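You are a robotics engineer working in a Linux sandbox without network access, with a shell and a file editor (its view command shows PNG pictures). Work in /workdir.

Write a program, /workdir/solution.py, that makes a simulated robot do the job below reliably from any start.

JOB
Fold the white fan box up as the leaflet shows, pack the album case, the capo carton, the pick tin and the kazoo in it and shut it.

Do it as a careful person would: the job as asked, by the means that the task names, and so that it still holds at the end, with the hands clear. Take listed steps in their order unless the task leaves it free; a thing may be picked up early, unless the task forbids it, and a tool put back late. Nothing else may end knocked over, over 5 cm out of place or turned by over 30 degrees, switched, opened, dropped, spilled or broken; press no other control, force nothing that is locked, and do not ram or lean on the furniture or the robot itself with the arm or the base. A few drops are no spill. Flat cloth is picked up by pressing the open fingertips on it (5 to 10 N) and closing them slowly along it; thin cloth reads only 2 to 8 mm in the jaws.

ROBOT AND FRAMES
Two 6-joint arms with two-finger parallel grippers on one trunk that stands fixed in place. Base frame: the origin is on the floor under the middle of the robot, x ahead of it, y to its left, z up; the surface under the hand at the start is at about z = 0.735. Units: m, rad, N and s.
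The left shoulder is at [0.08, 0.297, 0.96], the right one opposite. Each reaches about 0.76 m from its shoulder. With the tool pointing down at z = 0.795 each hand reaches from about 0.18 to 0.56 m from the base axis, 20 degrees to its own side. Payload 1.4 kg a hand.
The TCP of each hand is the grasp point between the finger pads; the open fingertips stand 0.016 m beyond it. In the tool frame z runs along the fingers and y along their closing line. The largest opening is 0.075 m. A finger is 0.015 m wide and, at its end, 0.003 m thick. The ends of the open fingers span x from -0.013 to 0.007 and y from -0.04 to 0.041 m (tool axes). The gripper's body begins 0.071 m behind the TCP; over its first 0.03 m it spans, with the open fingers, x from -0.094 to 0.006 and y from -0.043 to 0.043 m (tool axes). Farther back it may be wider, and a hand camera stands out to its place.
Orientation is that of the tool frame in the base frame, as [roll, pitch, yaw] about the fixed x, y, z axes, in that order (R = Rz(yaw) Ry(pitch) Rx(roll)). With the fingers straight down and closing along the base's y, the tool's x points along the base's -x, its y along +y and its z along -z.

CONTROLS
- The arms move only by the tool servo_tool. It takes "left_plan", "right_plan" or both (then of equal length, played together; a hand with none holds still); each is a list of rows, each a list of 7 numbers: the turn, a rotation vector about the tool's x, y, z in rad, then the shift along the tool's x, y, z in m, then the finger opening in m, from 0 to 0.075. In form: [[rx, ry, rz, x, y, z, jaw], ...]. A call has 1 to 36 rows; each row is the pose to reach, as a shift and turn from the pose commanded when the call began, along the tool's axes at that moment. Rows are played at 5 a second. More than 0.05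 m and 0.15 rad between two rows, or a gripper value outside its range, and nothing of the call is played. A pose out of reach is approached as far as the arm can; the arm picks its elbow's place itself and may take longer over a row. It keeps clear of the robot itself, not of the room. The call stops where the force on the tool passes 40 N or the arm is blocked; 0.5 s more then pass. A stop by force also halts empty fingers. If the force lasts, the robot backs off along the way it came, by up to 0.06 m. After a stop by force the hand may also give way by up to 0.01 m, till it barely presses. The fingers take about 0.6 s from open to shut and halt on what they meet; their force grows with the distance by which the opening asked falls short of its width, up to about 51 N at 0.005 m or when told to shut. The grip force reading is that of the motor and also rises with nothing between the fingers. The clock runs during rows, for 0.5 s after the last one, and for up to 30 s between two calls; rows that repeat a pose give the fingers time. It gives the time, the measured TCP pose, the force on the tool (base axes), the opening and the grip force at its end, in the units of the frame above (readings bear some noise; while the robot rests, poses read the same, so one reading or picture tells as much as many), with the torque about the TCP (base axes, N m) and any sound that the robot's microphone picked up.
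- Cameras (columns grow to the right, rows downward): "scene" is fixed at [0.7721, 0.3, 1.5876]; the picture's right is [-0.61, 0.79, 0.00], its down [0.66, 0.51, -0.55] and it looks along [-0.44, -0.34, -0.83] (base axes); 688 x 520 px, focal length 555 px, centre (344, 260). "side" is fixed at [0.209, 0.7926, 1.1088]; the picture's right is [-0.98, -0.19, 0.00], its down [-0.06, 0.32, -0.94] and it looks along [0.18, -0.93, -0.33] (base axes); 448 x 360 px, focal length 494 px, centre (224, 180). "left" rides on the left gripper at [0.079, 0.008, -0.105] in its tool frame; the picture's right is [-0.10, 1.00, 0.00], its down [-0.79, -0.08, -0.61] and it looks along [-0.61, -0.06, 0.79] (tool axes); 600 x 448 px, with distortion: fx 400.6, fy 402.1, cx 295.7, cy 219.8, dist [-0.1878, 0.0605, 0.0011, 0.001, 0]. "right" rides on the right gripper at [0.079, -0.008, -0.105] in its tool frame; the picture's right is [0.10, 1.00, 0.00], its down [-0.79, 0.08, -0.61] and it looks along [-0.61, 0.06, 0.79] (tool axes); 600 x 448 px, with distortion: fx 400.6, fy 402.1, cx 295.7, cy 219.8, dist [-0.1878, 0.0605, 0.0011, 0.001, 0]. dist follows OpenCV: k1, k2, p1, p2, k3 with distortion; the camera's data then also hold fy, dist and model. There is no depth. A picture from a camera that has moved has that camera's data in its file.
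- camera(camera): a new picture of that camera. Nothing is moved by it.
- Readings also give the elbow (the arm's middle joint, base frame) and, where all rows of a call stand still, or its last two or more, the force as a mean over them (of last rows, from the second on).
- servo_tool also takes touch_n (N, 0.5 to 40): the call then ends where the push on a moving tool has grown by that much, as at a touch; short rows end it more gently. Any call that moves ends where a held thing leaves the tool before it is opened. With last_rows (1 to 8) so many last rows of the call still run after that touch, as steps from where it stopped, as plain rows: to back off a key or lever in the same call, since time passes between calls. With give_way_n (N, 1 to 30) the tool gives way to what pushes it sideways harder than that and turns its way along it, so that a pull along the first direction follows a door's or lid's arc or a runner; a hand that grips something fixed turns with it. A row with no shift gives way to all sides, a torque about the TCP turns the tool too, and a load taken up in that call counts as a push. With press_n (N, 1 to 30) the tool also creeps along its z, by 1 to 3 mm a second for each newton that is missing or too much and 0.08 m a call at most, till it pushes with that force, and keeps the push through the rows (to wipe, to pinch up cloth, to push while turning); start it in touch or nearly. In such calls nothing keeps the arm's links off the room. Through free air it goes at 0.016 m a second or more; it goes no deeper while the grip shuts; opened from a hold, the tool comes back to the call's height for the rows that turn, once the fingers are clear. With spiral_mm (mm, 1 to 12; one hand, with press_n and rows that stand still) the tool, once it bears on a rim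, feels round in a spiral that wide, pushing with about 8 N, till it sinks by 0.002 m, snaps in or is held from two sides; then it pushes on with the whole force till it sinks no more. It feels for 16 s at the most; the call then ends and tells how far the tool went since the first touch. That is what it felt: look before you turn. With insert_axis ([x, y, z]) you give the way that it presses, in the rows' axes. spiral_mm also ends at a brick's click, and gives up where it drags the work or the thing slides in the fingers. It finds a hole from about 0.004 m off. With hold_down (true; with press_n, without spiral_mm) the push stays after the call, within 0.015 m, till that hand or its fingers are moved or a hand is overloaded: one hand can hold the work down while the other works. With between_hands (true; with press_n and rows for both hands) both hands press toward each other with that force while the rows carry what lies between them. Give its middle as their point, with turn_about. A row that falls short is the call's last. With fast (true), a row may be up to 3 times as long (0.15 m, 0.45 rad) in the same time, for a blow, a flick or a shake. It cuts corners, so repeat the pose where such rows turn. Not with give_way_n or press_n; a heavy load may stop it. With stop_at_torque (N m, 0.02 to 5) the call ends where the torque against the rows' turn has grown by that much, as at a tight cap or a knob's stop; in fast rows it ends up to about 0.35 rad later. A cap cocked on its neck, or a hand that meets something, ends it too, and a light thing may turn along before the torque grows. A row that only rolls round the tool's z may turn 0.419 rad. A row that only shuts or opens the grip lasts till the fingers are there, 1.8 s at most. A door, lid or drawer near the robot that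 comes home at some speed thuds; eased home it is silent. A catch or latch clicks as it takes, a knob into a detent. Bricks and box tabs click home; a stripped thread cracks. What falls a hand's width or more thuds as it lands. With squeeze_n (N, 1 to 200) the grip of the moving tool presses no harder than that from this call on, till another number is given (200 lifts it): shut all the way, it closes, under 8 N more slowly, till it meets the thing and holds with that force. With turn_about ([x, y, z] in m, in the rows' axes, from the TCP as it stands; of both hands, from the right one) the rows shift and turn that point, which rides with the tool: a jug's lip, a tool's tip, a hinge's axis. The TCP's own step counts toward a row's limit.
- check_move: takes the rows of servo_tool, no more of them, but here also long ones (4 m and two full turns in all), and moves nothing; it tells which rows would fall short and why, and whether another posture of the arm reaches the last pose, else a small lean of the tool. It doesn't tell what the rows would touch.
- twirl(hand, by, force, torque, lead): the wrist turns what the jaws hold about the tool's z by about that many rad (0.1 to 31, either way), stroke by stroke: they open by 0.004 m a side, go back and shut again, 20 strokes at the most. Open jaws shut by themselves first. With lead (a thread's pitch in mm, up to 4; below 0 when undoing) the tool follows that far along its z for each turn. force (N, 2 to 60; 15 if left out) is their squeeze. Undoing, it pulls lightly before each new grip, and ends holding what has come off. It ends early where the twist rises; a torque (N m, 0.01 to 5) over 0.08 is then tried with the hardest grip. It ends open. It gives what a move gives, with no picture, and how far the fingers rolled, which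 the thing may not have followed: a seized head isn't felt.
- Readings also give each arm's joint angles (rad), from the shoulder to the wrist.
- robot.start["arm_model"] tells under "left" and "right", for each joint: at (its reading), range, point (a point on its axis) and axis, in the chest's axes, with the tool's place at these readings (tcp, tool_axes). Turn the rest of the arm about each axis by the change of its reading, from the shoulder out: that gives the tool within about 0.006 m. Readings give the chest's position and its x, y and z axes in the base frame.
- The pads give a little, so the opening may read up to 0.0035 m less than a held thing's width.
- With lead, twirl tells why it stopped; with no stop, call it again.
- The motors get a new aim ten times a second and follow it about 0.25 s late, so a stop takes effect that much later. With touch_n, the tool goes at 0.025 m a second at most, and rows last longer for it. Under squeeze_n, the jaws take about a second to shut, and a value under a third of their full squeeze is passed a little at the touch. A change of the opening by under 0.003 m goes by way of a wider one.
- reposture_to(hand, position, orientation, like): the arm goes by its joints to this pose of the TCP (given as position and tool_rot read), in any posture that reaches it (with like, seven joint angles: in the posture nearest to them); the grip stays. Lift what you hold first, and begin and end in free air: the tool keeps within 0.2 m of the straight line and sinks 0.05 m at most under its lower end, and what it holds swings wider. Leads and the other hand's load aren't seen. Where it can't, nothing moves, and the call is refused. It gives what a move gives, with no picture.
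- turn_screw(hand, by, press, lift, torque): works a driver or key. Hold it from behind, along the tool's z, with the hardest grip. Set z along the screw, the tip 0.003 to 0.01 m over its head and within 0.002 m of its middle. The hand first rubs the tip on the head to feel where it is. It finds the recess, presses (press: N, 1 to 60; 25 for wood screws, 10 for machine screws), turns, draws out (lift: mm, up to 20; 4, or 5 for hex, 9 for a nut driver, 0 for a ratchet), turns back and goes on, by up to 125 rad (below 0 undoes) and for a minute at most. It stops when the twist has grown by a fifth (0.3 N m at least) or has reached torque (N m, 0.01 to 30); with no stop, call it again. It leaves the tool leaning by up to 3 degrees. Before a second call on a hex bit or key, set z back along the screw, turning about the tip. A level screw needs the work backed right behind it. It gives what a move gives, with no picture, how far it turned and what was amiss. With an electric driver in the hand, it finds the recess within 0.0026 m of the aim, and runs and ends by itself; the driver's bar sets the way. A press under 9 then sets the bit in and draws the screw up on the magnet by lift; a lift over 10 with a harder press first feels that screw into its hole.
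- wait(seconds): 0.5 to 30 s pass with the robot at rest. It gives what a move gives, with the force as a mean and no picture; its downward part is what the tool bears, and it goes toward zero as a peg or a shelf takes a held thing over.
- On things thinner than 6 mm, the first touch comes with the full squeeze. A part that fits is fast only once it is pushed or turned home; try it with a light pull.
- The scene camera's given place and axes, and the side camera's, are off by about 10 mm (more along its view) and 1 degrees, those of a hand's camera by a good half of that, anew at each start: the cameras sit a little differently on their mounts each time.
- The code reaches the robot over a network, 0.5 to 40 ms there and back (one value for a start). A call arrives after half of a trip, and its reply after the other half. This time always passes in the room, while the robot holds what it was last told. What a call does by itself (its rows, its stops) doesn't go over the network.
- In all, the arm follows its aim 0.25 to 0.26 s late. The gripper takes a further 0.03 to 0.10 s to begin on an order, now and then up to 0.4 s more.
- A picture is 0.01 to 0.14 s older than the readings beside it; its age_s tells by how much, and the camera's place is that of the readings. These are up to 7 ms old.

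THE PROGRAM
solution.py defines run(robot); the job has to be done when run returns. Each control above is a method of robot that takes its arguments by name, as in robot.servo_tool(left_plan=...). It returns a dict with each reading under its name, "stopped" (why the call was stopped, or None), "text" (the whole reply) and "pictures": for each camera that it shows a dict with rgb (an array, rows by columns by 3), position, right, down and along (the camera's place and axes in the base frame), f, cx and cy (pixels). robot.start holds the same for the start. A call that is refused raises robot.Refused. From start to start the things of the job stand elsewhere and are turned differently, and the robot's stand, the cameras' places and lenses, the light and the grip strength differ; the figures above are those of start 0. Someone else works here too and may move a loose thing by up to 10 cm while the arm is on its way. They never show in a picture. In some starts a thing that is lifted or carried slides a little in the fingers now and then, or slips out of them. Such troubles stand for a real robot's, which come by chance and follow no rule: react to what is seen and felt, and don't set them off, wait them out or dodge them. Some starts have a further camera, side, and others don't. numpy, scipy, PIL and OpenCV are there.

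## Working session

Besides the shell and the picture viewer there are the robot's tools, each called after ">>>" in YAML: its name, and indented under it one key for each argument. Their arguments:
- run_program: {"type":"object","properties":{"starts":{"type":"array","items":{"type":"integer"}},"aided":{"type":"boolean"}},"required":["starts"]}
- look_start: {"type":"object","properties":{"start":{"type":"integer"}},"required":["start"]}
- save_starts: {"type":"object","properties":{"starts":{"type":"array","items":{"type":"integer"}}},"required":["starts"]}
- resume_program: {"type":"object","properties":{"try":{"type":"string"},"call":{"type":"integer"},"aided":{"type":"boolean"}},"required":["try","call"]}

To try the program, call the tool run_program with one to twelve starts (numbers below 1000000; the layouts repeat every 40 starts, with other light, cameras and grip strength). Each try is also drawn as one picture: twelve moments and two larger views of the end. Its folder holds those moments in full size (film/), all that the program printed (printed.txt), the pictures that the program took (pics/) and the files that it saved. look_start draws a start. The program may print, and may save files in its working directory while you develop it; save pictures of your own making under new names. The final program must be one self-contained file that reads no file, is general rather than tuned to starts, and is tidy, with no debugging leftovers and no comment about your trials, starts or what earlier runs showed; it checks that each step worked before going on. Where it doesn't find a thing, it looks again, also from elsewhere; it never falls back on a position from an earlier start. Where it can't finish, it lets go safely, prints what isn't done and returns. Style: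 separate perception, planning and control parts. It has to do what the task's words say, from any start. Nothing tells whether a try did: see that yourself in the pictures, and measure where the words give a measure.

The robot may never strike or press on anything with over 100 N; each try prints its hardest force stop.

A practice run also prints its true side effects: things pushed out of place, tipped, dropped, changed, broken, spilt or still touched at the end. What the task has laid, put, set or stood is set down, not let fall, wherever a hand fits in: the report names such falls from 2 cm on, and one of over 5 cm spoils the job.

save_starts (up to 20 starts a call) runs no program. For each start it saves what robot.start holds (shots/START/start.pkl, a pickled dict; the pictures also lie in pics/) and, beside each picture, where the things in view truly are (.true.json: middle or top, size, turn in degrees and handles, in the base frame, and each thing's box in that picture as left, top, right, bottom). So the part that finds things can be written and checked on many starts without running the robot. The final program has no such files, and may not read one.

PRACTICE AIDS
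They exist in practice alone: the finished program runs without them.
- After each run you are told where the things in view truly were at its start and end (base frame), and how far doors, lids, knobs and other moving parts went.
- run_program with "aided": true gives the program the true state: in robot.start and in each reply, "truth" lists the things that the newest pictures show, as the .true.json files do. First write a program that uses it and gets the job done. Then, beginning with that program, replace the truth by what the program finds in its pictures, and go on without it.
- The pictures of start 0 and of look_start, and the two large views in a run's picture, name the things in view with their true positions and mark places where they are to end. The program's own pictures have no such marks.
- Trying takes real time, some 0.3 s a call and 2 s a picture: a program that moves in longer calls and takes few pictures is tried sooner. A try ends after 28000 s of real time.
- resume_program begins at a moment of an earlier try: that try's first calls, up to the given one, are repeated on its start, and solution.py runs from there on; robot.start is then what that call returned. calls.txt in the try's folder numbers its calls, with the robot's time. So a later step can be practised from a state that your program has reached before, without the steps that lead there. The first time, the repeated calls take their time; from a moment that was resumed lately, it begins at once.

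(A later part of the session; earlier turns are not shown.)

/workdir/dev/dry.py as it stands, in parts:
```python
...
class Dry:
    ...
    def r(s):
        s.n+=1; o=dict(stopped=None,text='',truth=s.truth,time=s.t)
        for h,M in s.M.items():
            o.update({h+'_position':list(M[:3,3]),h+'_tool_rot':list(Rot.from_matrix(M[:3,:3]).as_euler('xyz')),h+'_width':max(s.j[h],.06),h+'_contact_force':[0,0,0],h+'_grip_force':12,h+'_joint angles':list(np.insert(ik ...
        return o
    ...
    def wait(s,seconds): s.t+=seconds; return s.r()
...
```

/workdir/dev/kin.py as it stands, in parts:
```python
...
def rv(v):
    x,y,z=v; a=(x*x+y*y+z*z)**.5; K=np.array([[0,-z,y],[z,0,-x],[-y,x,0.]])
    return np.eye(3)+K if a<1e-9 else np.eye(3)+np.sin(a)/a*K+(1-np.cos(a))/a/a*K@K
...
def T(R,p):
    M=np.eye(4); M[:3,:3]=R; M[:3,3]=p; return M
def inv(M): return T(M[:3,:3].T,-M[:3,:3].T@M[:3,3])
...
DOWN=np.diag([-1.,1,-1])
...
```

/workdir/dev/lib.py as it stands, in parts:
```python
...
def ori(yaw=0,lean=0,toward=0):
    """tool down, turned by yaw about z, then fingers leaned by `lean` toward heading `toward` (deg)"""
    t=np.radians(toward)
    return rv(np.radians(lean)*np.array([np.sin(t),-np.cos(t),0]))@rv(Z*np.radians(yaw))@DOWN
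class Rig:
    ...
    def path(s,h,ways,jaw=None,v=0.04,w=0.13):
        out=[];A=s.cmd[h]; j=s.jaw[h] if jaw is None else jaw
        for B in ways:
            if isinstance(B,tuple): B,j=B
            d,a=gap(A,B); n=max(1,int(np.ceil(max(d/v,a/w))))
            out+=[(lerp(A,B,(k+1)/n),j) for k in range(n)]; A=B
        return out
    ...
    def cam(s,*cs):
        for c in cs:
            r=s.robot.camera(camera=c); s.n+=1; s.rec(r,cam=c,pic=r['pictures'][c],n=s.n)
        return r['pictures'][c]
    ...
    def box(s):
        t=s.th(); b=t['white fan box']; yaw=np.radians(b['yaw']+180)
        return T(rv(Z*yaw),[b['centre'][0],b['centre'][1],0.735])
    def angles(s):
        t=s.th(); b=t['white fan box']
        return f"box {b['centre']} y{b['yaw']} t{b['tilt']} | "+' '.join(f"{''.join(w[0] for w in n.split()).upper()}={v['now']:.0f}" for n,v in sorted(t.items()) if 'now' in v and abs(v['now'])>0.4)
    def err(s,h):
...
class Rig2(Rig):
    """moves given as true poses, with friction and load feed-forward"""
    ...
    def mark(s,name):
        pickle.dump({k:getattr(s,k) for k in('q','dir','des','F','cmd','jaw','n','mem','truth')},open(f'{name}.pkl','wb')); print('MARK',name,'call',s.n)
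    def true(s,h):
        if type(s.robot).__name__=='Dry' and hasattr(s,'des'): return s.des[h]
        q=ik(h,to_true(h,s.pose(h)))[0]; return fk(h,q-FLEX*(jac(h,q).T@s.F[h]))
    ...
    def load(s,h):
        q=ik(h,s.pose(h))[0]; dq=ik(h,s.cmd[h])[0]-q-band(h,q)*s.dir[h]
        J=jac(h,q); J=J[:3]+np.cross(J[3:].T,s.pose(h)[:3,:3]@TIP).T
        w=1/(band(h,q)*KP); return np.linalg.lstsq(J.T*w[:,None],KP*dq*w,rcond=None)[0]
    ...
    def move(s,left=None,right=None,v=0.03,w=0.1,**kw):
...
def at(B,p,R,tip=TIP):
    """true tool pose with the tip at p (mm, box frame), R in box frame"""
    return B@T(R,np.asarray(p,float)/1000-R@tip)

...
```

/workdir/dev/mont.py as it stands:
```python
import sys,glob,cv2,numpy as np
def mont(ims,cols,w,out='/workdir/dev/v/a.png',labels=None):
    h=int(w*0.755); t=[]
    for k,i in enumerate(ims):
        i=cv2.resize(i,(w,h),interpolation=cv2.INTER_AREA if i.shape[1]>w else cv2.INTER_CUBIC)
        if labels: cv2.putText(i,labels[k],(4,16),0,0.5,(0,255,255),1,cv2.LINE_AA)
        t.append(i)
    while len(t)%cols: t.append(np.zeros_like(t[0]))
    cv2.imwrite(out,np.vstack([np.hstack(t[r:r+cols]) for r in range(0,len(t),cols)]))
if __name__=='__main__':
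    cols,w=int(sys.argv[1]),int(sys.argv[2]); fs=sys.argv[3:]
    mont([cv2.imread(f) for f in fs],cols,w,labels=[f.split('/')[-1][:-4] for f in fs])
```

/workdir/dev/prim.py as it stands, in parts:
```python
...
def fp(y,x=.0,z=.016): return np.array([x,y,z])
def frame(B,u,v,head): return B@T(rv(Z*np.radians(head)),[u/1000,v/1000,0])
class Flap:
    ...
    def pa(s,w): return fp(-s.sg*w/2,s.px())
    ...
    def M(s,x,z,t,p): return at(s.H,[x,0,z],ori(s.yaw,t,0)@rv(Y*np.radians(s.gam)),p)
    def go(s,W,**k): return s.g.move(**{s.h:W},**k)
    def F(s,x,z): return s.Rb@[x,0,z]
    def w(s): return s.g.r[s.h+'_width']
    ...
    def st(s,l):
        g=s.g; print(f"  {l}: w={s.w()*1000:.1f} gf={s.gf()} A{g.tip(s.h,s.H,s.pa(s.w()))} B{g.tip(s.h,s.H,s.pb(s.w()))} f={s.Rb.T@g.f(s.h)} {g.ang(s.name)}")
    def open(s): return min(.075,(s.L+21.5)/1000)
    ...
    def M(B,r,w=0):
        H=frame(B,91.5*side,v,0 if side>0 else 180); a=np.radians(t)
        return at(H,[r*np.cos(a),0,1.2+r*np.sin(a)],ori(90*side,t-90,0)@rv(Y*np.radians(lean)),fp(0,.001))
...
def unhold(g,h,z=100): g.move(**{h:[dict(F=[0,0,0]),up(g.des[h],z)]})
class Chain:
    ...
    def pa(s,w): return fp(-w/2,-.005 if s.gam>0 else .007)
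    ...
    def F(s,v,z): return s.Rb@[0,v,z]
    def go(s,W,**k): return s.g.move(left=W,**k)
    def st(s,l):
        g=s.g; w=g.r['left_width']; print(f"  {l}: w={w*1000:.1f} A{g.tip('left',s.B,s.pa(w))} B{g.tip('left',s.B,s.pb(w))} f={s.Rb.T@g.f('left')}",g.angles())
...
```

```bash
cd /workdir; cat >> dev/prim.py <<'E'
def wallgrip(B,side,v,r,t,lean,yaw=90):
    H=frame(B,91.5*side,v,0 if side>0 else 180); a=np.radians(t)
    return at(H,[r*np.cos(a),0,1.2+r*np.sin(a)],ori(0,t-90,0)@DOWN@ori(yaw*side,lean,90*side),fp(0,.001))
def roll(B,rho,side=-1): return B@T(np.eye(3),[-side*.0915,0,0])@T(rv(-side*Y*np.radians(rho)),[0,0,0])@T(np.eye(3),[side*.0915,0,0])
def scoop(g,c,B,G,P=4):
    a0=c.pa(0.002); k=a0+[0,-.008,-.018]; lam=35; L=110.5
    g.move(right=[roll(B,13)@inv(B)@G],left=[dict(M=c.M(212,70,lam,k),jaw=.002,F=[0,0,0])]); c.st('rolled')
    c.go([c.M(212,29,lam,k),dict(M=c.M(190,29,lam,k),F=c.F(-2,0),at=k,v=.012)]); c.st('edge')
    def arc(t):
        a=np.radians(t); p=np.interp(t,[20,55],[P,0]); return dict(M=c.M(81.5+L*np.cos(a),L*np.sin(a),lam,k),F=c.F(-p*np.cos(a)-2.1*np.sin(a),-p*np.sin(a)+2.1*np.cos(a)),at=k,n=2)
    g.move(right=[dict(M=G,F=[0,0,-10],n=6)],left=[dict(arc(18),n=6)]); c.st('down')
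    c.go([arc(t) for t in(25,33,42,52,62)]); c.st('60')
def rollover(g,c,w=.04):
    a=c.pa(w); W=[dict(M=c.M(106,92,32,c.pa(.01)),F=c.F(-2.3,.6),at=a,jaw=.01,n=3),dict(M=c.M(84,97,28,a),F=c.F(-3,0),at=a,jaw=w,n=4)]
    def arc(ps,r,lam):
        p=np.radians(ps); f=220/r; return dict(M=c.M(79-r*np.sin(p),55+r*np.cos(p),lam,a),F=c.F(-f*np.cos(p),-f*np.sin(p)),at=a,n=2)
    c.go(W); c.st('90')
    for ps in ([(15,42,25),(30,42,22),(45,42,18)],[(60,42,14),(75,42,10),(90,42,5)],[(105,42,0),(120,42,0),(135,42,0)]):
        c.go([arc(*p) for p in ps]); c.st('roll%d'%ps[-1][0])
    z=c.pa(.0095)
    c.go([dict(M=c.M(73,16,0,z),F=[0,0,-3],at=z,jaw=0,n=9)],squeeze_n=25); c.st('shut')
    c.go([dict(F=[0,0,-8],at=z,n=4)],squeeze_n=50); c.st('press')
E
cat > solution.py <<'E'
import sys; sys.path.insert(0,'/workdir/dev')
from prim import *
@guarded
def run(robot,G):
    g=Rig2(robot,'/workdir/runs/037_start0/lifted.pkl'); G.append(g); B=g.mem['B']
    unhold(g,'right'); W=lambda r,t:wallgrip(B,-1,-30,r,t,28)
    g.move(right=[dict(M=W(100,80),jaw=.045),W(16,80),dict(M=W(16,84),jaw=0,n=6)],squeeze_n=200); print(g.r['right_width'],g.angles())
    g.cam('scene'); B=g.mem['B']=g.box(); g.mark('held')
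    c=Chain(g,B,-15,-25); scoop(g,c,B,g.des['right']); g.cam('scene'); g.mark('scooped')
    rollover(g,c)
    g.cam('scene','left'); print(g.angles()); g.mem['B']=g.box(); g.mark('rolled')
E
python3 - <<'E'
s=open('/workdir/dev/lib.py').read()
s=s.replace('''return f"box {b['centre']} y{b['yaw']} t{b['tilt']} | "+' '.join(f"{''.join(w[0] for w in n.split()).upper()}={v['now']:.0f}" for n,v in sorted(t.items()) if 'now' in v and abs(v['now'])>0.4)''',
'''old=s.__dict__.setdefault('shown',{}); new={n:v['now'] for n,v in sorted(t.items()) if 'now' in v and abs(v['now']-old.get(n,0))>1.2}; old.update(new)
        return f"box {b['centre'][0]*1000:.0f},{b['centre'][1]*1000:.0f} y{b['yaw']%360-180:.0f} t{b['tilt']} | "+' '.join(f"{''.join(w[0] for w in n.split()).upper()}={v:.0f}" for n,v in new.items())''')
open('/workdir/dev/lib.py','w').write(s)
E
python3 dev/dry.py 0 runs/037_start0/lifted.pkl
```

```text
dry ok 17 calls 26 scall 109 arm 0.002 ('L0', 'R0') plate 0.082 (2, 'left')
call 110 arm -0.003 ('L0', 'R0') plate 0.078 (2, 'left')
call 111 arm 0.006 ('L0', 'R0') plate 0.082 (2, 'left')
call 112 arm 0.017 ('L0', 'R0') plate 0.076 (2, 'left')
```

```bash
cd /workdir; sed -i 's/wallgrip(B,-1,-30,r,t,28)/wallgrip(B,-1,-40,r,t,33)/; s/Chain(g,B,-15,-25)/Chain(g,B,-18,10)/' solution.py; sed -i 's/roll(B,13)/roll(B,16)/; s/c.M(212,29,lam,k),dict(M=c.M(190,29,lam,k)/c.M(212,25,lam,k),dict(M=c.M(190,25,lam,k)/' dev/prim.py; python3 dev/dry.py 0 runs/037_start0/lifted.pkl
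```

```text
dry ok 17 calls 27 s
```

>>> resume_program:
  try: "037_start0"
  call: 99
  aided: true

```text
start 0: the program ran to its end; ended at 315 s after 16 calls; force stops 0; side effects: fan box front is still touched; fan box roll is still touched; fan box inner is still touched; fan box right side is still touched; picture: runs/038_start0/film.png
truly, at the start (base frame, m): white fan box middle [0.335, -0.064, 0.736], turned -172.0 degrees; album case middle [0.357, 0.255, 0.754], turned -84.0 degrees; white fan box inside top [0.335, -0.066, 0.738], turned -172.0 degrees; capo carton middle [0.432, 0.265, 0.755], turned -81.0 degrees; pick tin middle [0.279, 0.245, 0.753], turned -87.0 degrees; kazoo middle [0.501, 0.274, 0.756], turned -86.0 degrees; white fan box right side middle [0.218, -0.081, 0.736], turned to 0.0 degrees (shut 90.0, open 0.0); white fan box front wall middle [0.32, 0.043, 0.736], turned to -0.0 degrees (shut 90.0, open 0.0); white fan box right front ear middle [0.203, 0.026, 0.736], turned to -0.0 degrees (shut 90.0, open 0.0); white fan box wall top middle [0.316, 0.073, 0.736], turned to -0.0 degrees (shut 90.0, open 0.0); white fan box inner wall middle [0.312, 0.102, 0.736], turned to 0.0 degrees (shut 90.0, open 0.0); white fan box right back ear middle [0.233, -0.187, 0.736], turned to 0.0 degrees (shut 90.0, open 0.0); white fan box back wall middle [0.35, -0.171, 0.736], turned to -0.0 degrees (shut 90.0, open 0.0); white fan box left side middle [0.452, -0.048, 0.736], turned to 0.0 degrees (shut 90.0, open 0.0); white fan box left front ear middle [0.437, 0.059, 0.736], turned to -0.0 degrees (shut 90.0, open 0.0); goods board middle [0.39, 0.259, 0.739], turned -82.0 degrees
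truly, at the end (base frame, m): white fan box middle [0.415, -0.132, 0.736], turned 176.0 degrees; album case middle [0.357, 0.255, 0.754], turned -84.0 degrees; white fan box inside top [0.415, -0.134, 0.738], turned 176.0 degrees; capo carton middle [0.432, 0.265, 0.755], turned -81.0 degrees; pick tin middle [0.279, 0.245, 0.753], turned -87.0 degrees; kazoo middle [0.501, 0.274, 0.756], turned -86.0 degrees; white fan box wall top middle [0.421, -0.052, 0.793], turned to 12.2 degrees (shut 90.0, open 0.0); white fan box inner wall middle [0.419, -0.075, 0.782], turned to 109.2 degrees (shut 90.0, open 0.0); white fan box right back ear middle [0.344, -0.209, 0.765], turned to 81.9 degrees (shut 90.0, open 0.0); white fan box front wall middle [0.421, -0.051, 0.763], turned to 90.5 degrees (shut 90.0, open 0.0); white fan box right side middle [0.322, -0.125, 0.763], turned to 85.1 degrees (shut 90.0, open 0.0); white fan box left front ear middle [0.487, -0.06, 0.767], turned to 90.8 degrees (shut 90.0, open 0.0); white fan box right front ear middle [0.357, -0.05, 0.765], turned to 90.7 degrees (shut 90.0, open 0.0); white fan box back wall middle [0.407, -0.24, 0.737], turned to 0.3 degrees (shut 90.0, open 0.0); white fan box left side middle [0.51, -0.139, 0.763], turned to 82.2 degrees (shut 90.0, open 0.0); white fan box left back ear middle [0.475, -0.218, 0.767], turned to 84.1 degrees (shut 90.0, open 0.0)
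truly, parts that move: white fan box right side turns from 90 (shut) to 0 (open) degrees: 0 at the start, 0 to 85.9 on the way, 85.1 at the end; white fan box front wall turns from 90 (shut) to 0 (open) degrees: -0 at the start, -0.1 to 91.1 on the way, 90.5 at the end; white fan box right front ear turns from 90 (shut) to 0 (open) degrees: -0 at the start, -0 to 101.7 on the way, 90.7 at the end; white fan box wall top turns from 90 (shut) to 0 (open) degrees: -0 at the start, -0.3 to 23.3 on the way, 12.2 at the end; white fan box inner wall turns from 90 (shut) to 0 (open) degrees: 0 at the start, -0.3 to 109.2 on the way, 109.2 at the end; white fan box right back ear turns from 90 (shut) to 0 (open) degrees: 0 at the start, 0 to 139.6 on the way, 81.9 at the end; white fan box back wall turns from 90 (shut) to 0 (open) degrees: -0 at the start, -0 to 0.5 on the way, 0.3 at the end; white fan box left side turns from 90 (shut) to 0 (open) degrees: 0 at the start, 0 to 89 on the way, 82.2 at the end
0.0022 box 423,-116 y-2 t0 | LBE=84 LFE=84 LS=78 RBE=82 RFE=85 RS=82
MARK held call 102
  rolled: w=2.7 A[ 15.  209.   49.1] B[ 15.  211.2  47.5] f=[ 0.2  0.1 -0.1] box 426,-119 y-2 t13 | RS=86
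  edge: w=2.7 A[ 16.1 184.8   5.5] B[ 16.1 187.    4. ] f=[-1.   1.9  0.4] box 425,-122 y-2 t13 | 
  down: w=2.4 A[ 14.1 173.8  18.8] B[ 14.1 175.8  17.4] f=[ 0.2  0.8 -1.7] box 414,-133 y-4 t0 | FW=9 IW=4 WT=5
  60: w=2.7 A[ 13.1 129.9  81.5] B[ 13.1 132.1  79.9] f=[-2.5  3.3 -0.6] box 414,-133 y-4 t0 | FW=46 IW=8 WT=9
MARK scooped call 107
  90: w=40.0 A[ 10.8  76.2 101.2] B[ 11.2 111.1  81.7] f=[-2.1  2.7  0.7] box 414,-133 y-4 t0 | FW=80 LFE=87 RFE=88
  roll45: w=39.7 A[ 8.4 47.6 84.9] B[ 8.5 85.3 72.6] f=[-3.3  5.5  3.7] box 414,-133 y-4 t0 | FW=91 IW=13 LFE=95 RFE=102 WT=23
  roll90: w=40.0 A[ 8.7 36.5 65.6] B[ 8.9 76.3 61.6] f=[-2.7  2.8  7.6] box 414,-133 y-4 t0 | IW=66 RFE=99 WT=21
  roll135: w=40.2 A[11.3 40.1 60.4] B[11.8 80.3 58.7] f=[-2.9 -0.6 10.8] box 414,-133 y-4 t0 | IW=75 LS=80 RFE=94
  shut: w=16.5 A[12.  53.7 57.4] B[12.2 70.2 56.4] f=[-1.  -0.4 13.5] box 415,-132 y-4 t0 | FW=90 IW=97 LFE=91 LS=81 RFE=90 WT=18
  press: w=12.4 A[12.2 56.2 57.1] B[12.4 68.6 56.2] f=[-3.1  1.9 18. ] box 415,-132 y-4 t0 | IW=109 WT=12
box 415,-132 y-4 t0 | 
MARK rolled call 115
```

```bash
cd /workdir; python3 dev/mont.py 2 560 $(ls runs/038_start0/pics/*.png | tail -2)
```

```text
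(no output)
```

View /workdir/dev/v/a.png

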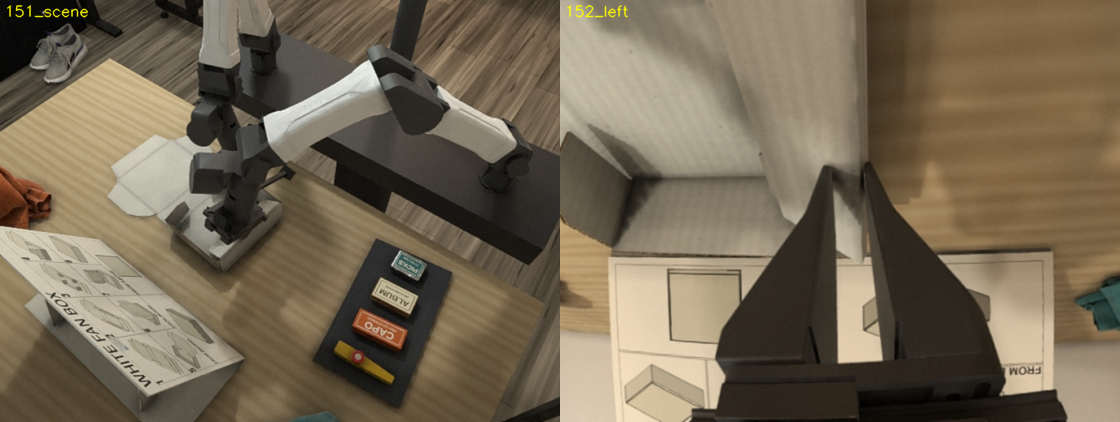

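```bash
cd /workdir; python3 - <<'E'
s=open('dev/prim.py').read()
s=s[:s.index('def rollover(')]+'''def flat(B): return T(rv(Z*np.arctan2(B[1,0],B[0,0])),[B[0,3],B[1,3],.735])
def rollover(g,c,track,w=.046):
    c.B=track(); a=c.pa(w); W=[dict(M=c.M(106,92,32,c.pa(.01)),F=c.F(-2.3,.6),at=a,jaw=.01,n=3),dict(M=c.M(84,97,28,a),F=c.F(-3,0),at=a,jaw=w,n=4)]
    def arc(ps,r,lam):
        p=np.radians(ps); f=(220+ps*.8)/(r-5); return dict(M=c.M(80-r*np.sin(p),57+r*np.cos(p),lam,a),F=c.F(-f*np.cos(p),-f*np.sin(p)),at=a,n=2)
    c.go(W); c.st('90')
    for ps in ([(15,43,25),(30,43,22),(45,43,18)],[(60,43,14),(75,43,10),(90,43,5)],[(105,43,2),(120,43,0),(135,43,0)]):
        c.B=track(); c.go([arc(*p) for p in ps]); c.st('roll%d'%ps[-1][0])
    c.B=track(); print('track',c.B[:3,3]*1000); z=c.pa(.0095)
    c.go([dict(M=c.M(73,20,0,z),F=[0,0,-3],at=z,jaw=0,n=9)],squeeze_n=25); c.st('shut')
    c.go([dict(F=[0,0,-10],at=z,n=4)],squeeze_n=50); c.st('press')
'''
open('dev/prim.py','w').write(s)
E
cat > solution.py <<'E'
import sys; sys.path.insert(0,'/workdir/dev')
from prim import *
@guarded
def run(robot,G):
    g=Rig2(robot,'/workdir/runs/038_start0/scooped.pkl'); G.append(g); g.cam('scene'); B=g.box(); K=inv(g.true('right'))@B
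    c=Chain(g,B,-18,10); print(g.angles())
    rollover(g,c,lambda:flat(g.true('right')@K))
    g.cam('scene','left'); print(g.angles()); g.mem['B']=g.box(); g.mark('rolled')
E
python3 dev/dry.py 0 runs/038_start0/scooped.pkl
```

```text
dry ok 10 calls 11 s
```

>>> resume_program:
  try: "038_start0"
  call: 107
  aided: true

```text
start 0: the program ran to its end; ended at 315 s after 9 calls; force stops 0; side effects: fan box front is still touched; fan box inner is still touched; fan box right side is still touched; picture: runs/039_start0/film.png
truly, at the start (base frame, m): white fan box middle [0.335, -0.064, 0.736], turned -172.0 degrees; album case middle [0.357, 0.255, 0.754], turned -84.0 degrees; white fan box inside top [0.335, -0.066, 0.738], turned -172.0 degrees; capo carton middle [0.432, 0.265, 0.755], turned -81.0 degrees; pick tin middle [0.279, 0.245, 0.753], turned -87.0 degrees; kazoo middle [0.501, 0.274, 0.756], turned -86.0 degrees; white fan box right side middle [0.218, -0.081, 0.736], turned to 0.0 degrees (shut 90.0, open 0.0); white fan box front wall middle [0.32, 0.043, 0.736], turned to -0.0 degrees (shut 90.0, open 0.0); white fan box right front ear middle [0.203, 0.026, 0.736], turned to -0.0 degrees (shut 90.0, open 0.0); white fan box wall top middle [0.316, 0.073, 0.736], turned to -0.0 degrees (shut 90.0, open 0.0); white fan box inner wall middle [0.312, 0.102, 0.736], turned to 0.0 degrees (shut 90.0, open 0.0); white fan box right back ear middle [0.233, -0.187, 0.736], turned to 0.0 degrees (shut 90.0, open 0.0); white fan box back wall middle [0.35, -0.171, 0.736], turned to -0.0 degrees (shut 90.0, open 0.0); white fan box left side middle [0.452, -0.048, 0.736], turned to 0.0 degrees (shut 90.0, open 0.0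); white fan box left front ear middle [0.437, 0.059, 0.736], turned to -0.0 degrees (shut 90.0, open 0.0); goods board middle [0.39, 0.259, 0.739], turned -82.0 degrees
truly, at the end (base frame, m): white fan box middle [0.415, -0.131, 0.736], turned 176.0 degrees; album case middle [0.357, 0.255, 0.754], turned -84.0 degrees; white fan box inside top [0.415, -0.133, 0.738], turned 176.0 degrees; capo carton middle [0.432, 0.265, 0.755], turned -81.0 degrees; pick tin middle [0.279, 0.245, 0.753], turned -87.0 degrees; kazoo middle [0.501, 0.274, 0.756], turned -86.0 degrees; white fan box wall top middle [0.421, -0.051, 0.793], turned to 21.5 degrees (shut 90.0, open 0.0); white fan box inner wall middle [0.419, -0.07, 0.777], turned to 114.8 degrees (shut 90.0, open 0.0); white fan box front wall middle [0.421, -0.049, 0.763], turned to 89.6 degrees (shut 90.0, open 0.0); white fan box right back ear middle [0.345, -0.209, 0.765], turned to 81.9 degrees (shut 90.0, open 0.0); white fan box right side middle [0.322, -0.125, 0.763], turned to 85.0 degrees (shut 90.0, open 0.0); white fan box left front ear middle [0.486, -0.057, 0.766], turned to 89.5 degrees (shut 90.0, open 0.0); white fan box right front ear middle [0.356, -0.048, 0.765], turned to 89.7 degrees (shut 90.0, open 0.0); white fan box left side middle [0.509, -0.138, 0.763], turned to 83.8 degrees (shut 90.0, open 0.0); white fan box back wall middle [0.408, -0.239, 0.737], turned to 0.3 degrees (shut 90.0, open 0.0); white fan box left back ear middle [0.475, -0.217, 0.766], turned to 84.1 degrees (shut 90.0, open 0.0)
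truly, parts that move: white fan box right side turns from 90 (shut) to 0 (open) degrees: 0 at the start, 0 to 85.9 on the way, 85 at the end; white fan box front wall turns from 90 (shut) to 0 (open) degrees: -0 at the start, -0 to 91.1 on the way, 89.6 at the end; white fan box right front ear turns from 90 (shut) to 0 (open) degrees: -0 at the start, -0 to 101.7 on the way, 89.7 at the end; white fan box wall top turns from 90 (shut) to 0 (open) degrees: -0 at the start, -0.3 to 32.3 on the way, 21.5 at the end; white fan box inner wall turns from 90 (shut) to 0 (open) degrees: 0 at the start, -0.3 to 114.8 on the way, 114.8 at the end; white fan box right back ear turns from 90 (shut) to 0 (open) degrees: 0 at the start, 0 to 82 on the way, 81.9 at the end; white fan box back wall turns from 90 (shut) to 0 (open) degrees: -0 at the start, -0 to 0.5 on the way, 0.3 at the end; white fan box left side turns from 90 (shut) to 0 (open) degrees: 0 at the start, 0 to 89 on the way, 83.8 at the end
box 414,-133 y-4 t0 | FW=46 IW=8 LBE=84 LFE=84 LS=78 RBE=82 RFE=85 RS=86 WT=9
  90: w=45.9 A[ 11.8  75.9 102.9] B[ 12.6 115.8  80.2] f=[0.  2.4 0.7] box 414,-133 y-4 t0 | FW=90 LFE=91 RFE=90
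  roll45: w=45.9 A[10.9 44.7 86.8] B[10.9 88.2 72.1] f=[-0.5  4.9  4.5] box 414,-133 y-4 t0 | IW=23 LFE=97 RFE=102 WT=32
  roll90: w=45.9 A[11.8 38.9 61.1] B[11.7 84.6 57. ] f=[-2.2  2.6  9.3] box 414,-133 y-4 t0 | IW=77 LFE=94 RFE=100 WT=18
  roll135: w=46.2 A[13.9 47.5 50.5] B[14.2 93.7 49.7] f=[-0.3 -4.8 12.3] box 414,-133 y-4 t0 | IW=95 LFE=89 LS=81 RFE=90
track [ 414.5 -132.9  735. ]
  shut: w=28.1 A[13.8 60.3 48.1] B[13.7 88.4 47.5] f=[-2.5  2.5  9.8] box 415,-131 y-4 t0 | IW=107 LFE=91 LS=82
  press: w=19.2 A[13.8 66.4 47.8] B[13.5 85.6 47.3] f=[-3.8  3.9 18.3] box 415,-131 y-4 t0 | IW=115 LFE=90 LS=84 WT=21
box 415,-131 y-4 t0 | 
MARK rolled call 116
```

```bash
cd /workdir; python3 - <<'E'
s=open('dev/prim.py').read()
i=s.index("    for ps in ([(15,43,25)"); 
s=s[:i]+'''    for ps in ([(15,43,25),(30,43,22),(45,43,18)],[(60,43,14),(75,43,10),(90,43,5)]):
        c.B=track(); c.go([arc(*p) for p in ps]); c.st('roll%d'%ps[-1][0])
    c.B=track(); g.move(right=[dict(F=[0,0,0],n=2),dict(jaw=.035,n=3)]); c.st('free')
    c.go([dict(M=c.M(39,40,0,a),F=c.F(1,-9),at=a,n=4)]); c.st('d40')
    c.go([dict(M=c.M(40,25,0,a),F=c.F(2,-9),at=a,n=3),dict(M=c.M(40,10,0,a),F=c.F(0,-6),at=a,n=3)]); c.st('d10')
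    z=c.pa(.0095)
    c.go([dict(M=c.M(73,12,0,z),F=[0,0,-4],at=z,jaw=0,n=12)],squeeze_n=20); c.st('shut')
    c.go([dict(F=[0,0,-10],at=z,n=4)],squeeze_n=50); c.st('press')
    c.go([dict(F=[0,0,0],n=2),dict(jaw=.03,n=3),c.M(73,80,0,z)],squeeze_n=200); c.st('off')
'''
open('dev/prim.py','w').write(s)
E
python3 dev/dry.py 0 runs/038_start0/scooped.pkl
```

```text
dry ok 13 calls 16 s
```

>>> resume_program:
  try: "038_start0"
  call: 107
  aided: true

```text
start 0: the program ran to its end; ended at 321 s after 12 calls; force stops 0; side effects: fan box is still touched; fan box front is still touched; fan box inner is still touched; picture: runs/040_start0/film.png
truly, at the start (base frame, m): white fan box middle [0.335, -0.064, 0.736], turned -172.0 degrees; album case middle [0.357, 0.255, 0.754], turned -84.0 degrees; white fan box inside top [0.335, -0.066, 0.738], turned -172.0 degrees; capo carton middle [0.432, 0.265, 0.755], turned -81.0 degrees; pick tin middle [0.279, 0.245, 0.753], turned -87.0 degrees; kazoo middle [0.501, 0.274, 0.756], turned -86.0 degrees; white fan box right side middle [0.218, -0.081, 0.736], turned to 0.0 degrees (shut 90.0, open 0.0); white fan box front wall middle [0.32, 0.043, 0.736], turned to -0.0 degrees (shut 90.0, open 0.0); white fan box right front ear middle [0.203, 0.026, 0.736], turned to -0.0 degrees (shut 90.0, open 0.0); white fan box wall top middle [0.316, 0.073, 0.736], turned to -0.0 degrees (shut 90.0, open 0.0); white fan box inner wall middle [0.312, 0.102, 0.736], turned to 0.0 degrees (shut 90.0, open 0.0); white fan box right back ear middle [0.233, -0.187, 0.736], turned to 0.0 degrees (shut 90.0, open 0.0); white fan box back wall middle [0.35, -0.171, 0.736], turned to -0.0 degrees (shut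 90.0, open 0.0); white fan box left side middle [0.452, -0.048, 0.736], turned to 0.0 degrees (shut 90.0, open 0.0); white fan box left front ear middle [0.437, 0.059, 0.736], turned to -0.0 degrees (shut 90.0, open 0.0); goods board middle [0.39, 0.259, 0.739], turned -82.0 degrees
truly, at the end (base frame, m): white fan box middle [0.408, -0.119, 0.757], turned 176.0 degrees; album case middle [0.357, 0.255, 0.754], turned -84.0 degrees; white fan box inside top [0.408, -0.121, 0.758], turned 176.0 degrees; capo carton middle [0.432, 0.265, 0.755], turned -81.0 degrees; pick tin middle [0.279, 0.245, 0.753], turned -87.0 degrees; kazoo middle [0.501, 0.274, 0.756], turned -86.0 degrees; white fan box wall top middle [0.414, -0.047, 0.826], turned to 29.7 degrees (shut 90.0, open 0.0); white fan box inner wall middle [0.412, -0.066, 0.809], turned to 102.2 degrees (shut 90.0, open 0.0); white fan box front wall middle [0.414, -0.042, 0.797], turned to 87.4 degrees (shut 90.0, open 0.0); white fan box right back ear middle [0.337, -0.2, 0.771], turned to 81.8 degrees (shut 90.0, open 0.0); white fan box left front ear middle [0.478, -0.051, 0.798], turned to 89.3 degrees (shut 90.0, open 0.0); white fan box right side middle [0.315, -0.116, 0.783], turned to 85.3 degrees (shut 90.0, open 0.0); white fan box right front ear middle [0.349, -0.042, 0.798], turned to 89.3 degrees (shut 90.0, open 0.0); white fan box back wall middle [0.4, -0.226, 0.741], turned to 4.7 degrees (shut 90.0, open 0.0); white fan box left side middle [0.501, -0.13, 0.783], turned to 85.3 degrees (shut 90.0, open 0.0); white fan box left back ear middle [0.466, -0.209, 0.771], turned to 84.1 degrees (shut 90.0, open 0.0)
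truly, parts that move: white fan box right side turns from 90 (shut) to 0 (open) degrees: 0 at the start, 0 to 85.9 on the way, 85.3 at the end; white fan box front wall turns from 90 (shut) to 0 (open) degrees: -0 at the start, -0 to 91.1 on the way, 87.4 at the end; white fan box right front ear turns from 90 (shut) to 0 (open) degrees: -0 at the start, -0 to 102.2 on the way, 89.3 at the end; white fan box wall top turns from 90 (shut) to 0 (open) degrees: -0 at the start, -0 to 38.6 on the way, 29.7 at the end; white fan box inner wall turns from 90 (shut) to 0 (open) degrees: 0 at the start, 0 to 117.1 on the way, 102.2 at the end; white fan box right back ear turns from 90 (shut) to 0 (open) degrees: 0 at the start, 0 to 82 on the way, 81.8 at the end; white fan box back wall turns from 90 (shut) to 0 (open) degrees: -0 at the start, -0 to 4.7 on the way, 4.7 at the end; white fan box left side turns from 90 (shut) to 0 (open) degrees: 0 at the start, 0 to 86 on the way, 85.3 at the end
box 414,-133 y-4 t0 | FW=46 IW=8 LBE=84 LFE=84 LS=78 RBE=82 RFE=85 RS=86 WT=9
  90: w=45.9 A[ 11.7  75.9 102.3] B[ 12.4 115.8  79.7] f=[-0.1  2.4  0.6] box 414,-133 y-4 t0 | FW=90 IW=6 LFE=91 RFE=90 WT=7
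  roll45: w=45.9 A[10.9 45.1 86.4] B[11.  88.6 72. ] f=[-1.3  5.3  4.4] box 414,-133 y-4 t0 | IW=23 LFE=97 RFE=102 WT=32
  roll90: w=46.2 A[12.  39.2 61.8] B[11.9 85.2 57.7] f=[-0.6  1.   8.2] box 414,-133 y-4 t0 | IW=76 LFE=94 WT=19
  free: w=46.2 A[11.6 39.7 57.1] B[11.4 85.7 53.3] f=[-0.7  1.4  7. ] box 414,-133 y-4 t0 | IW=81 LS=80 RFE=95 RS=81 WT=21
  d40: w=45.9 A[12.  41.8 50.1] B[11.8 87.6 50.1] f=[-1.9  2.2 11.9] box 414,-133 y-4 t0 | IW=92 LFE=92 RFE=93 WT=19
  d10: w=46.2 A[13.3 37.5 35.8] B[13.6 83.7 35.2] f=[-2.3  2.4 12.6] box 414,-133 y-4 t0 | IW=102 LS=83 RFE=92 RS=83 WT=22
  shut: w=29.4 A[15.8 56.1 34.5] B[15.7 85.5 33.6] f=[-1.9  1.4 10. ] box 414,-133 y-4 t0 | IW=113 LFE=90 LS=85 RFE=90 RS=85 WT=29
  press: w=19.2 A[16.6 64.7 34. ] B[16.5 83.9 33.6] f=[-1.8  1.  16.1] box 414,-134 y-5 t0 | IW=117 LS=86 RS=86 WT=39
  off: w=30.0 A[ 8.3 64.1 75.3] B[ 8.3 94.1 75.4] f=[-1.2  0.4 -1.3] box 408,-119 y-4 t10 | BW=5 FW=87 IW=102 WT=30
box 408,-119 y-4 t10 | 
MARK rolled call 119
```

```bash
cd /workdir
python3 - <<'E'
import pickle,glob,sys; sys.path.insert(0,'dev')
for f in sorted(glob.glob('runs/0[0-3]*/log.pkl')):
    try: L=pickle.load(open(f,'rb'))
    except Exception as e: continue
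    o=[]
    for l in L:
        for t in l.get('truth') or []:
            if t['name'].endswith(' side') and t['now']>125: o.append((t['now'],l['r']['right_contact_force'],l['r']['right_moment']))
    if o: print(f,sorted(set(str(x) for x in o))[-4:])
E
```

```text
runs/014_start0/log.pkl ['(135.0, [5.4, 0.7, 3.2], [0.0, -0.06, 0.01])', '(135.1, [6.4, 1.3, 4.1], [0.01, 0.01, 0.03])']
runs/032_start0/log.pkl ['(130.1, [1.4, 3.9, 14.1], [-0.33, 2.38, -0.46])', '(131.4, [1.8, 1.7, 11.3], [-0.14, 1.77, -0.45])']
runs/034_start0/log.pkl ['(127.8, [-5.6, -0.8, 9.9], [-0.32, -1.58, -0.21])', '(129.0, [-2.5, 0.5, 7.6], [-0.59, -1.04, -0.09])']
```

```bash
cd /workdir; cat > solution.py <<'E'
import sys; sys.path.insert(0,'/workdir/dev')
from prim import *
@guarded
def run(robot,G):
    g=Rig2(robot,'/workdir/runs/040_start0/rolled.pkl'); G.append(g); g.cam('scene')
    g.move(left=[dict(jaw=.05,n=3)]); g.cam('scene'); print(g.angles())
    c=Chain(g,flat(g.box()),-18,10); w=.046; a=c.pa(w); z=c.pa(.0095)
    c.go([dict(M=c.M(41,70,0,a),jaw=w),dict(M=c.M(41,30,0,a),F=c.F(1,-9),at=a),dict(M=c.M(41,8,0,a),F=c.F(1,-14),at=a,n=6)]); c.st('down')
    c.go([dict(M=c.M(73,8,0,z),F=[0,0,-10],at=z,jaw=0,n=14)],squeeze_n=30); c.st('shut')
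    g.wait(3); c.st('w')
    c.go([dict(F=[0,0,-10],at=z,n=6)],squeeze_n=200); c.st('full')
    for k in range(2): g.wait(4); c.st('w')
    g.mark('pinched')
    for k in range(3):
        c.go([dict(jaw=.016,n=3,F=[0,0,-3],at=z),dict(jaw=0,n=4,F=[0,0,-12],at=z)]); c.st('pump')
    g.cam('scene','left'); print(g.angles())
E
python3 dev/dry.py 0 runs/040_start0/rolled.pkl
```

```text
dry ok 15 calls 25 s
```

>>> resume_program:
  try: "040_start0"
  call: 119
  aided: true

```text
start 0: the program ran to its end; ended at 349 s after 14 calls; force stops 0; side effects: fan box roll is still touched; fan box inner is still touched; fan box right side is still touched; picture: runs/041_start0/film.png
truly, at the start (base frame, m): white fan box middle [0.335, -0.064, 0.736], turned -172.0 degrees; album case middle [0.357, 0.255, 0.754], turned -84.0 degrees; white fan box inside top [0.335, -0.066, 0.738], turned -172.0 degrees; capo carton middle [0.432, 0.265, 0.755], turned -81.0 degrees; pick tin middle [0.279, 0.245, 0.753], turned -87.0 degrees; kazoo middle [0.501, 0.274, 0.756], turned -86.0 degrees; white fan box right side middle [0.218, -0.081, 0.736], turned to 0.0 degrees (shut 90.0, open 0.0); white fan box front wall middle [0.32, 0.043, 0.736], turned to -0.0 degrees (shut 90.0, open 0.0); white fan box right front ear middle [0.203, 0.026, 0.736], turned to -0.0 degrees (shut 90.0, open 0.0); white fan box wall top middle [0.316, 0.073, 0.736], turned to -0.0 degrees (shut 90.0, open 0.0); white fan box inner wall middle [0.312, 0.102, 0.736], turned to 0.0 degrees (shut 90.0, open 0.0); white fan box right back ear middle [0.233, -0.187, 0.736], turned to 0.0 degrees (shut 90.0, open 0.0); white fan box back wall middle [0.35, -0.171, 0.736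], turned to -0.0 degrees (shut 90.0, open 0.0); white fan box left side middle [0.452, -0.048, 0.736], turned to 0.0 degrees (shut 90.0, open 0.0); white fan box left front ear middle [0.437, 0.059, 0.736], turned to -0.0 degrees (shut 90.0, open 0.0); goods board middle [0.39, 0.259, 0.739], turned -82.0 degrees
truly, at the end (base frame, m): white fan box middle [0.404, -0.179, 0.737], turned 175.0 degrees; album case middle [0.357, 0.255, 0.754], turned -84.0 degrees; capo carton middle [0.432, 0.265, 0.755], turned -81.0 degrees; pick tin middle [0.279, 0.245, 0.753], turned -87.0 degrees; kazoo middle [0.501, 0.274, 0.756], turned -86.0 degrees; white fan box inner wall middle [0.416, -0.039, 0.765], turned to 70.9 degrees (shut 90.0, open 0.0); white fan box right side middle [0.306, -0.17, 0.763], turned to 75.1 degrees (shut 90.0, open 0.0); white fan box wall top middle [0.416, -0.041, 0.738], turned to 21.9 degrees (shut 90.0, open 0.0); white fan box front wall middle [0.413, -0.071, 0.736], turned to 0.2 degrees (shut 90.0, open 0.0); white fan box left front ear middle [0.48, -0.1, 0.768], turned to 76.9 degrees (shut 90.0, open 0.0); white fan box right front ear middle [0.34, -0.085, 0.769], turned to 70.9 degrees (shut 90.0, open 0.0); white fan box right back ear middle [0.326, -0.255, 0.77], turned to 81.1 degrees (shut 90.0, open 0.0); white fan box back wall middle [0.394, -0.286, 0.737], turned to -0.5 degrees (shut 90.0, open 0.0); white fan box left side middle [0.5, -0.187, 0.763], turned to 77.7 degrees (shut 90.0, open 0.0); white fan box left back ear middle [0.465, -0.265, 0.769], turned to 84.1 degrees (shut 90.0, open 0.0); white fan box right lid wing middle [0.277, -0.383, 0.737], turned to 0.4 degrees (shut 90.0, open 0.0)
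truly, parts that move: white fan box right side turns from 90 (shut) to 0 (open) degrees: 0 at the start, 0 to 85.9 on the way, 75.1 at the end; white fan box front wall turns from 90 (shut) to 0 (open) degrees: -0 at the start, -0 to 91.1 on the way, 0.2 at the end; white fan box right front ear turns from 90 (shut) to 0 (open) degrees: -0 at the start, -0 to 102.2 on the way, 70.9 at the end; white fan box wall top turns from 90 (shut) to 0 (open) degrees: -0 at the start, -0 to 38.6 on the way, 21.9 at the end; white fan box inner wall turns from 90 (shut) to 0 (open) degrees: 0 at the start, 0 to 117.1 on the way, 70.9 at the end; white fan box right back ear turns from 90 (shut) to 0 (open) degrees: 0 at the start, 0 to 82 on the way, 81.1 at the end; white fan box back wall turns from 90 (shut) to 0 (open) degrees: -0 at the start, -1.5 to 4.7 on the way, -0.5 at the end; white fan box left side turns from 90 (shut) to 0 (open) degrees: 0 at the start, 0 to 86 on the way, 77.7 at the end
box 408,-127 y-4 t0 | FW=52 IW=66 LBE=84 LFE=84 LS=78 RBE=82 RFE=85 RS=77 WT=20
  down: w=46.4 A[ 0.9 72.   6.4] B[  0.7 118.1  12.2] f=[-0.2  0.6 21.2] box 405,-147 y-1 t1 | BW=-2 FW=1 IW=85 LFE=79 RFE=71
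  shut: w=4.3 A[ 2.1 97.9  8. ] B[  2.1 102.2   8.3] f=[ 0.2  0.3 12.1] box 404,-165 y-2 t1 | IW=76 LFE=77 WT=23
  w: w=4.3 A[ 2.1 97.9  8.1] B[  2.1 102.1   8.4] f=[-0.   0.7 11.1] box 404,-165 y-2 t1 | 
  full: w=3.2 A[ 2.3 98.5  8.1] B[  2.3 101.7   8.3] f=[-0.1  0.9 11.8] box 404,-165 y-2 t1 | IW=74
  w: w=3.0 A[ 2.3 98.5  8.2] B[  2.3 101.5   8.4] f=[ 0.4  0.7 11.3] box 404,-165 y-2 t1 | 
  w: w=3.0 A[ 2.3 98.5  8.2] B[  2.3 101.4   8.4] f=[ 0.3  0.6 11.2] box 404,-165 y-2 t1 | 
MARK pinched call 128
  pump: w=2.7 A[ 7.8 87.   8.8] B[ 7.8 89.7  8.8] f=[0.4 0.1 9.5] box 403,-177 y-5 t0 | IW=67 WT=27
  pump: w=3.0 A[ 8.6 85.5  8.5] B[ 8.5 88.5  8.6] f=[ 2.4 -0.4 11.6] box 403,-178 y-5 t0 | RS=76
  pump: w=2.4 A[ 9.  85.9  8.4] B[ 9.  88.3  8.5] f=[1.5 0.2 9.6] box 404,-179 y-5 t0 | IW=71 WT=22
box 404,-179 y-5 t0 |
```

```bash
cd /workdir; cat > solution.py <<'E'
import sys; sys.path.insert(0,'/workdir/dev')
from prim import *
@guarded
def run(robot,G):
    g=Rig2(robot,'/workdir/runs/038_start0/scooped.pkl'); G.append(g); g.cam('scene'); B=g.box()
    c=Chain(g,B,-18,10); print(g.angles())
    H=B@T(np.eye(3),[-.0915,0,.0012]); E=g.true('right')
    g.move(right=[dict(M=H@T(rv(Y*np.radians(5)),[0,0,0])@inv(H)@E,F=[0,0,-10],n=3)]); K=inv(g.true('right'))@B; track=lambda:flat(g.true('right')@K); c.st('up')
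    w=.046; a=c.pa(w); z=c.pa(.0095)
    c.go([dict(M=c.M(106,85,32,c.pa(.01)),F=c.F(-2.3,.6),at=a,jaw=.01,n=3),dict(M=c.M(84,84,32,a),F=c.F(-3,0),at=a,jaw=.03,n=4)]); c.st('90')
    def arc(ps,r,lam,f,dr,j):
        p=np.radians(ps); return dict(M=c.M(80-r*np.sin(p),57+r*np.cos(p),lam,c.pa(j)),F=c.F(-f*np.cos(p)-dr*np.sin(p),-f*np.sin(p)+dr*np.cos(p)),at=c.pa(j),n=2,jaw=j)
    for ps in ([(15,27,30,8,0,.03),(30,27,28,9,0,.03),(45,27,25,10,1,.03)],[(60,27,22,11,2,.03),(75,27,18,12,3,.03)],[(90,27,14,13,3,.03)]):
        c.B=track(); c.go([arc(*p) for p in ps]); c.st('roll%d'%ps[-1][0])
    g.wait(3); c.st('w'); g.mark('level')
    c.go([dict(M=c.M(41,52,3,a),F=c.F(-3,-11),at=a,jaw=w,n=4),dict(M=c.M(41,30,0,a),F=c.F(1,-12),at=a,n=4),dict(M=c.M(41,8,0,a),F=c.F(1,-14),at=a,n=4)]); c.st('down')
    c.go([dict(M=c.M(73,8,0,z),F=[0,0,-10],at=z,jaw=0,n=14)],squeeze_n=30); c.st('shut')
    c.go([dict(F=[0,0,-10],at=z,n=6)],squeeze_n=200); c.st('full')
    for k in range(2): g.wait(4); c.st('w')
    g.mark('pinched')
    for k in range(2):
        c.go([dict(jaw=.016,n=3,F=[0,0,-3],at=z),dict(jaw=0,n=4,F=[0,0,-12],at=z)]); c.st('pump')
    g.cam('scene','left'); print(g.angles())
E
python3 dev/dry.py 0 runs/038_start0/scooped.pkl
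```

```text
dry ok 17 calls 30 s
```

>>> resume_program:
  try: "038_start0"
  call: 107
  aided: true

```text
start 0: the program ran to its end; ended at 338 s after 16 calls; force stops 0; side effects: fan box is still touched; fan box front is still touched; fan box inner is still touched; fan box right side is still touched; picture: runs/042_start0/film.png
truly, at the start (base frame, m): white fan box middle [0.335, -0.064, 0.736], turned -172.0 degrees; album case middle [0.357, 0.255, 0.754], turned -84.0 degrees; white fan box inside top [0.335, -0.066, 0.738], turned -172.0 degrees; capo carton middle [0.432, 0.265, 0.755], turned -81.0 degrees; pick tin middle [0.279, 0.245, 0.753], turned -87.0 degrees; kazoo middle [0.501, 0.274, 0.756], turned -86.0 degrees; white fan box right side middle [0.218, -0.081, 0.736], turned to 0.0 degrees (shut 90.0, open 0.0); white fan box front wall middle [0.32, 0.043, 0.736], turned to -0.0 degrees (shut 90.0, open 0.0); white fan box right front ear middle [0.203, 0.026, 0.736], turned to -0.0 degrees (shut 90.0, open 0.0); white fan box wall top middle [0.316, 0.073, 0.736], turned to -0.0 degrees (shut 90.0, open 0.0); white fan box inner wall middle [0.312, 0.102, 0.736], turned to 0.0 degrees (shut 90.0, open 0.0); white fan box right back ear middle [0.233, -0.187, 0.736], turned to 0.0 degrees (shut 90.0, open 0.0); white fan box back wall middle [0.35, -0.171, 0.736], turned to -0.0 degrees (shut 90.0, open 0.0); white fan box left side middle [0.452, -0.048, 0.736], turned to 0.0 degrees (shut 90.0, open 0.0); white fan box left front ear middle [0.437, 0.059, 0.736], turned to -0.0 degrees (shut 90.0, open 0.0); goods board middle [0.39, 0.259, 0.739], turned -82.0 degrees
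truly, at the end (base frame, m): white fan box middle [0.415, -0.133, 0.736], turned 175.0 degrees; album case middle [0.357, 0.255, 0.754], turned -84.0 degrees; white fan box inside top [0.415, -0.135, 0.738], turned 175.0 degrees; capo carton middle [0.432, 0.265, 0.755], turned -81.0 degrees; pick tin middle [0.279, 0.245, 0.753], turned -87.0 degrees; kazoo middle [0.501, 0.274, 0.756], turned -86.0 degrees; white fan box front wall middle [0.422, -0.052, 0.763], turned to 89.9 degrees (shut 90.0, open 0.0); white fan box inner wall middle [0.421, -0.058, 0.765], turned to 106.0 degrees (shut 90.0, open 0.0); white fan box wall top middle [0.421, -0.055, 0.79], turned to 74.3 degrees (shut 90.0, open 0.0); white fan box right back ear middle [0.346, -0.21, 0.762], turned to 81.9 degrees (shut 90.0, open 0.0); white fan box right side middle [0.324, -0.126, 0.763], turned to 91.0 degrees (shut 90.0, open 0.0); white fan box right front ear middle [0.36, -0.05, 0.762], turned to 89.6 degrees (shut 90.0, open 0.0); white fan box left front ear middle [0.484, -0.06, 0.764], turned to 89.6 degrees (shut 90.0, open 0.0); white fan box back wall middle [0.406, -0.241, 0.736], turned to 0.1 degrees (shut 90.0, open 0.0); white fan box left side middle [0.507, -0.141, 0.763], turned to 88.5 degrees (shut 90.0, open 0.0); white fan box left back ear middle [0.471, -0.22, 0.764], turned to 84.1 degrees (shut 90.0, open 0.0)
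truly, parts that move: white fan box right side turns from 90 (shut) to 0 (open) degrees: 0 at the start, 0 to 91.1 on the way, 91 at the end; white fan box front wall turns from 90 (shut) to 0 (open) degrees: -0 at the start, -0 to 91.1 on the way, 89.9 at the end; white fan box right front ear turns from 90 (shut) to 0 (open) degrees: -0 at the start, -0 to 108.9 on the way, 89.6 at the end; white fan box wall top turns from 90 (shut) to 0 (open) degrees: -0 at the start, -0 to 96.7 on the way, 74.3 at the end; white fan box inner wall turns from 90 (shut) to 0 (open) degrees: 0 at the start, 0 to 110 on the way, 106 at the end; white fan box right back ear turns from 90 (shut) to 0 (open) degrees: 0 at the start, 0 to 82 on the way, 81.9 at the end; white fan box back wall turns from 90 (shut) to 0 (open) degrees: -0 at the start, -0 to 0.3 on the way, 0.1 at the end; white fan box left side turns from 90 (shut) to 0 (open) degrees: 0 at the start, 0 to 90 on the way, 88.5 at the end
box 414,-133 y-4 t0 | FW=46 IW=8 LBE=84 LFE=84 LS=78 RBE=82 RFE=85 RS=86 WT=9
  up: w=2.7 A[ 16.4 147.7  81.8] B[ 16.3 149.9  80.2] f=[-0.2  1.9 -0.7] box 414,-133 y-4 t0 | RFE=88 RS=91
  90: w=30.0 A[11.9 83.5 86.6] B[ 12.2 108.6  70.2] f=[-0.7  2.6  2.3] box 414,-133 y-5 t0 | FW=88 IW=5 LFE=89 RFE=90 WT=6
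  roll45: w=29.7 A[ 9.3 57.1 76.6] B[ 9.3 83.9 63.8] f=[0.5 6.3 4.9] box 415,-134 y-5 t0 | FW=91 IW=17 LFE=98 RFE=107 WT=36
  roll75: w=30.0 A[ 9.6 50.4 66.9] B[ 9.6 78.9 57.5] f=[-1.3  5.6 11.2] box 415,-134 y-5 t0 | LFE=104 LS=82 RFE=109 WT=60
  roll90: w=30.0 A[10.3 50.3 64.5] B[10.5 79.4 56.9] f=[-3.5  4.8 16.3] box 415,-134 y-5 t0 | WT=63
  w: w=30.0 A[10.2 50.2 64.5] B[10.4 79.2 57. ] f=[-1.6  3.6 15.8] box 415,-134 y-5 t0 | IW=16 LS=83 RFE=107 WT=65
MARK level call 114
  down: w=46.2 A[-4.2 40.9  6.5] B[-3.9 87.1  6.7] f=[-0.7 -0.4 19. ] box 414,-134 y-5 t0 | FW=88 IW=41 LFE=90 LS=90 RFE=90 WT=97
  shut: w=13.2 A[-3.  70.5  7.4] B[-3.  83.7  7.2] f=[-0.2  0.7 10.4] box 415,-134 y-5 t0 | FW=90 IW=105 LS=88 WT=70
  full: w=8.4 A[-3.  75.3  8.1] B[-3.1 83.7  8. ] f=[ 0.  -1.5  9.9] box 415,-134 y-5 t0 | IW=110
  w: w=8.4 A[-3.1 75.4  8.1] B[-3.1 83.8  8. ] f=[ 0.4 -1.5  9.2] box 415,-133 y-5 t0 | 
  w: w=8.4 A[-2.9 75.6  8.1] B[-2.9 84.   8. ] f=[ 0.3 -1.3  9.2] box 415,-133 y-5 t0 | 
MARK pinched call 119
  pump: w=8.4 A[-1.5 74.9  8. ] B[-1.4 83.3  8. ] f=[ 2.  -2.8 11.2] box 415,-134 y-5 t0 | IW=107 WT=73
  pump: w=8.4 A[-1.2 75.4  7.9] B[-1.2 83.8  7.9] f=[-2.  -0.2 10.8] box 415,-133 y-5 t0 | 
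box 415,-133 y-5 t0 |
```

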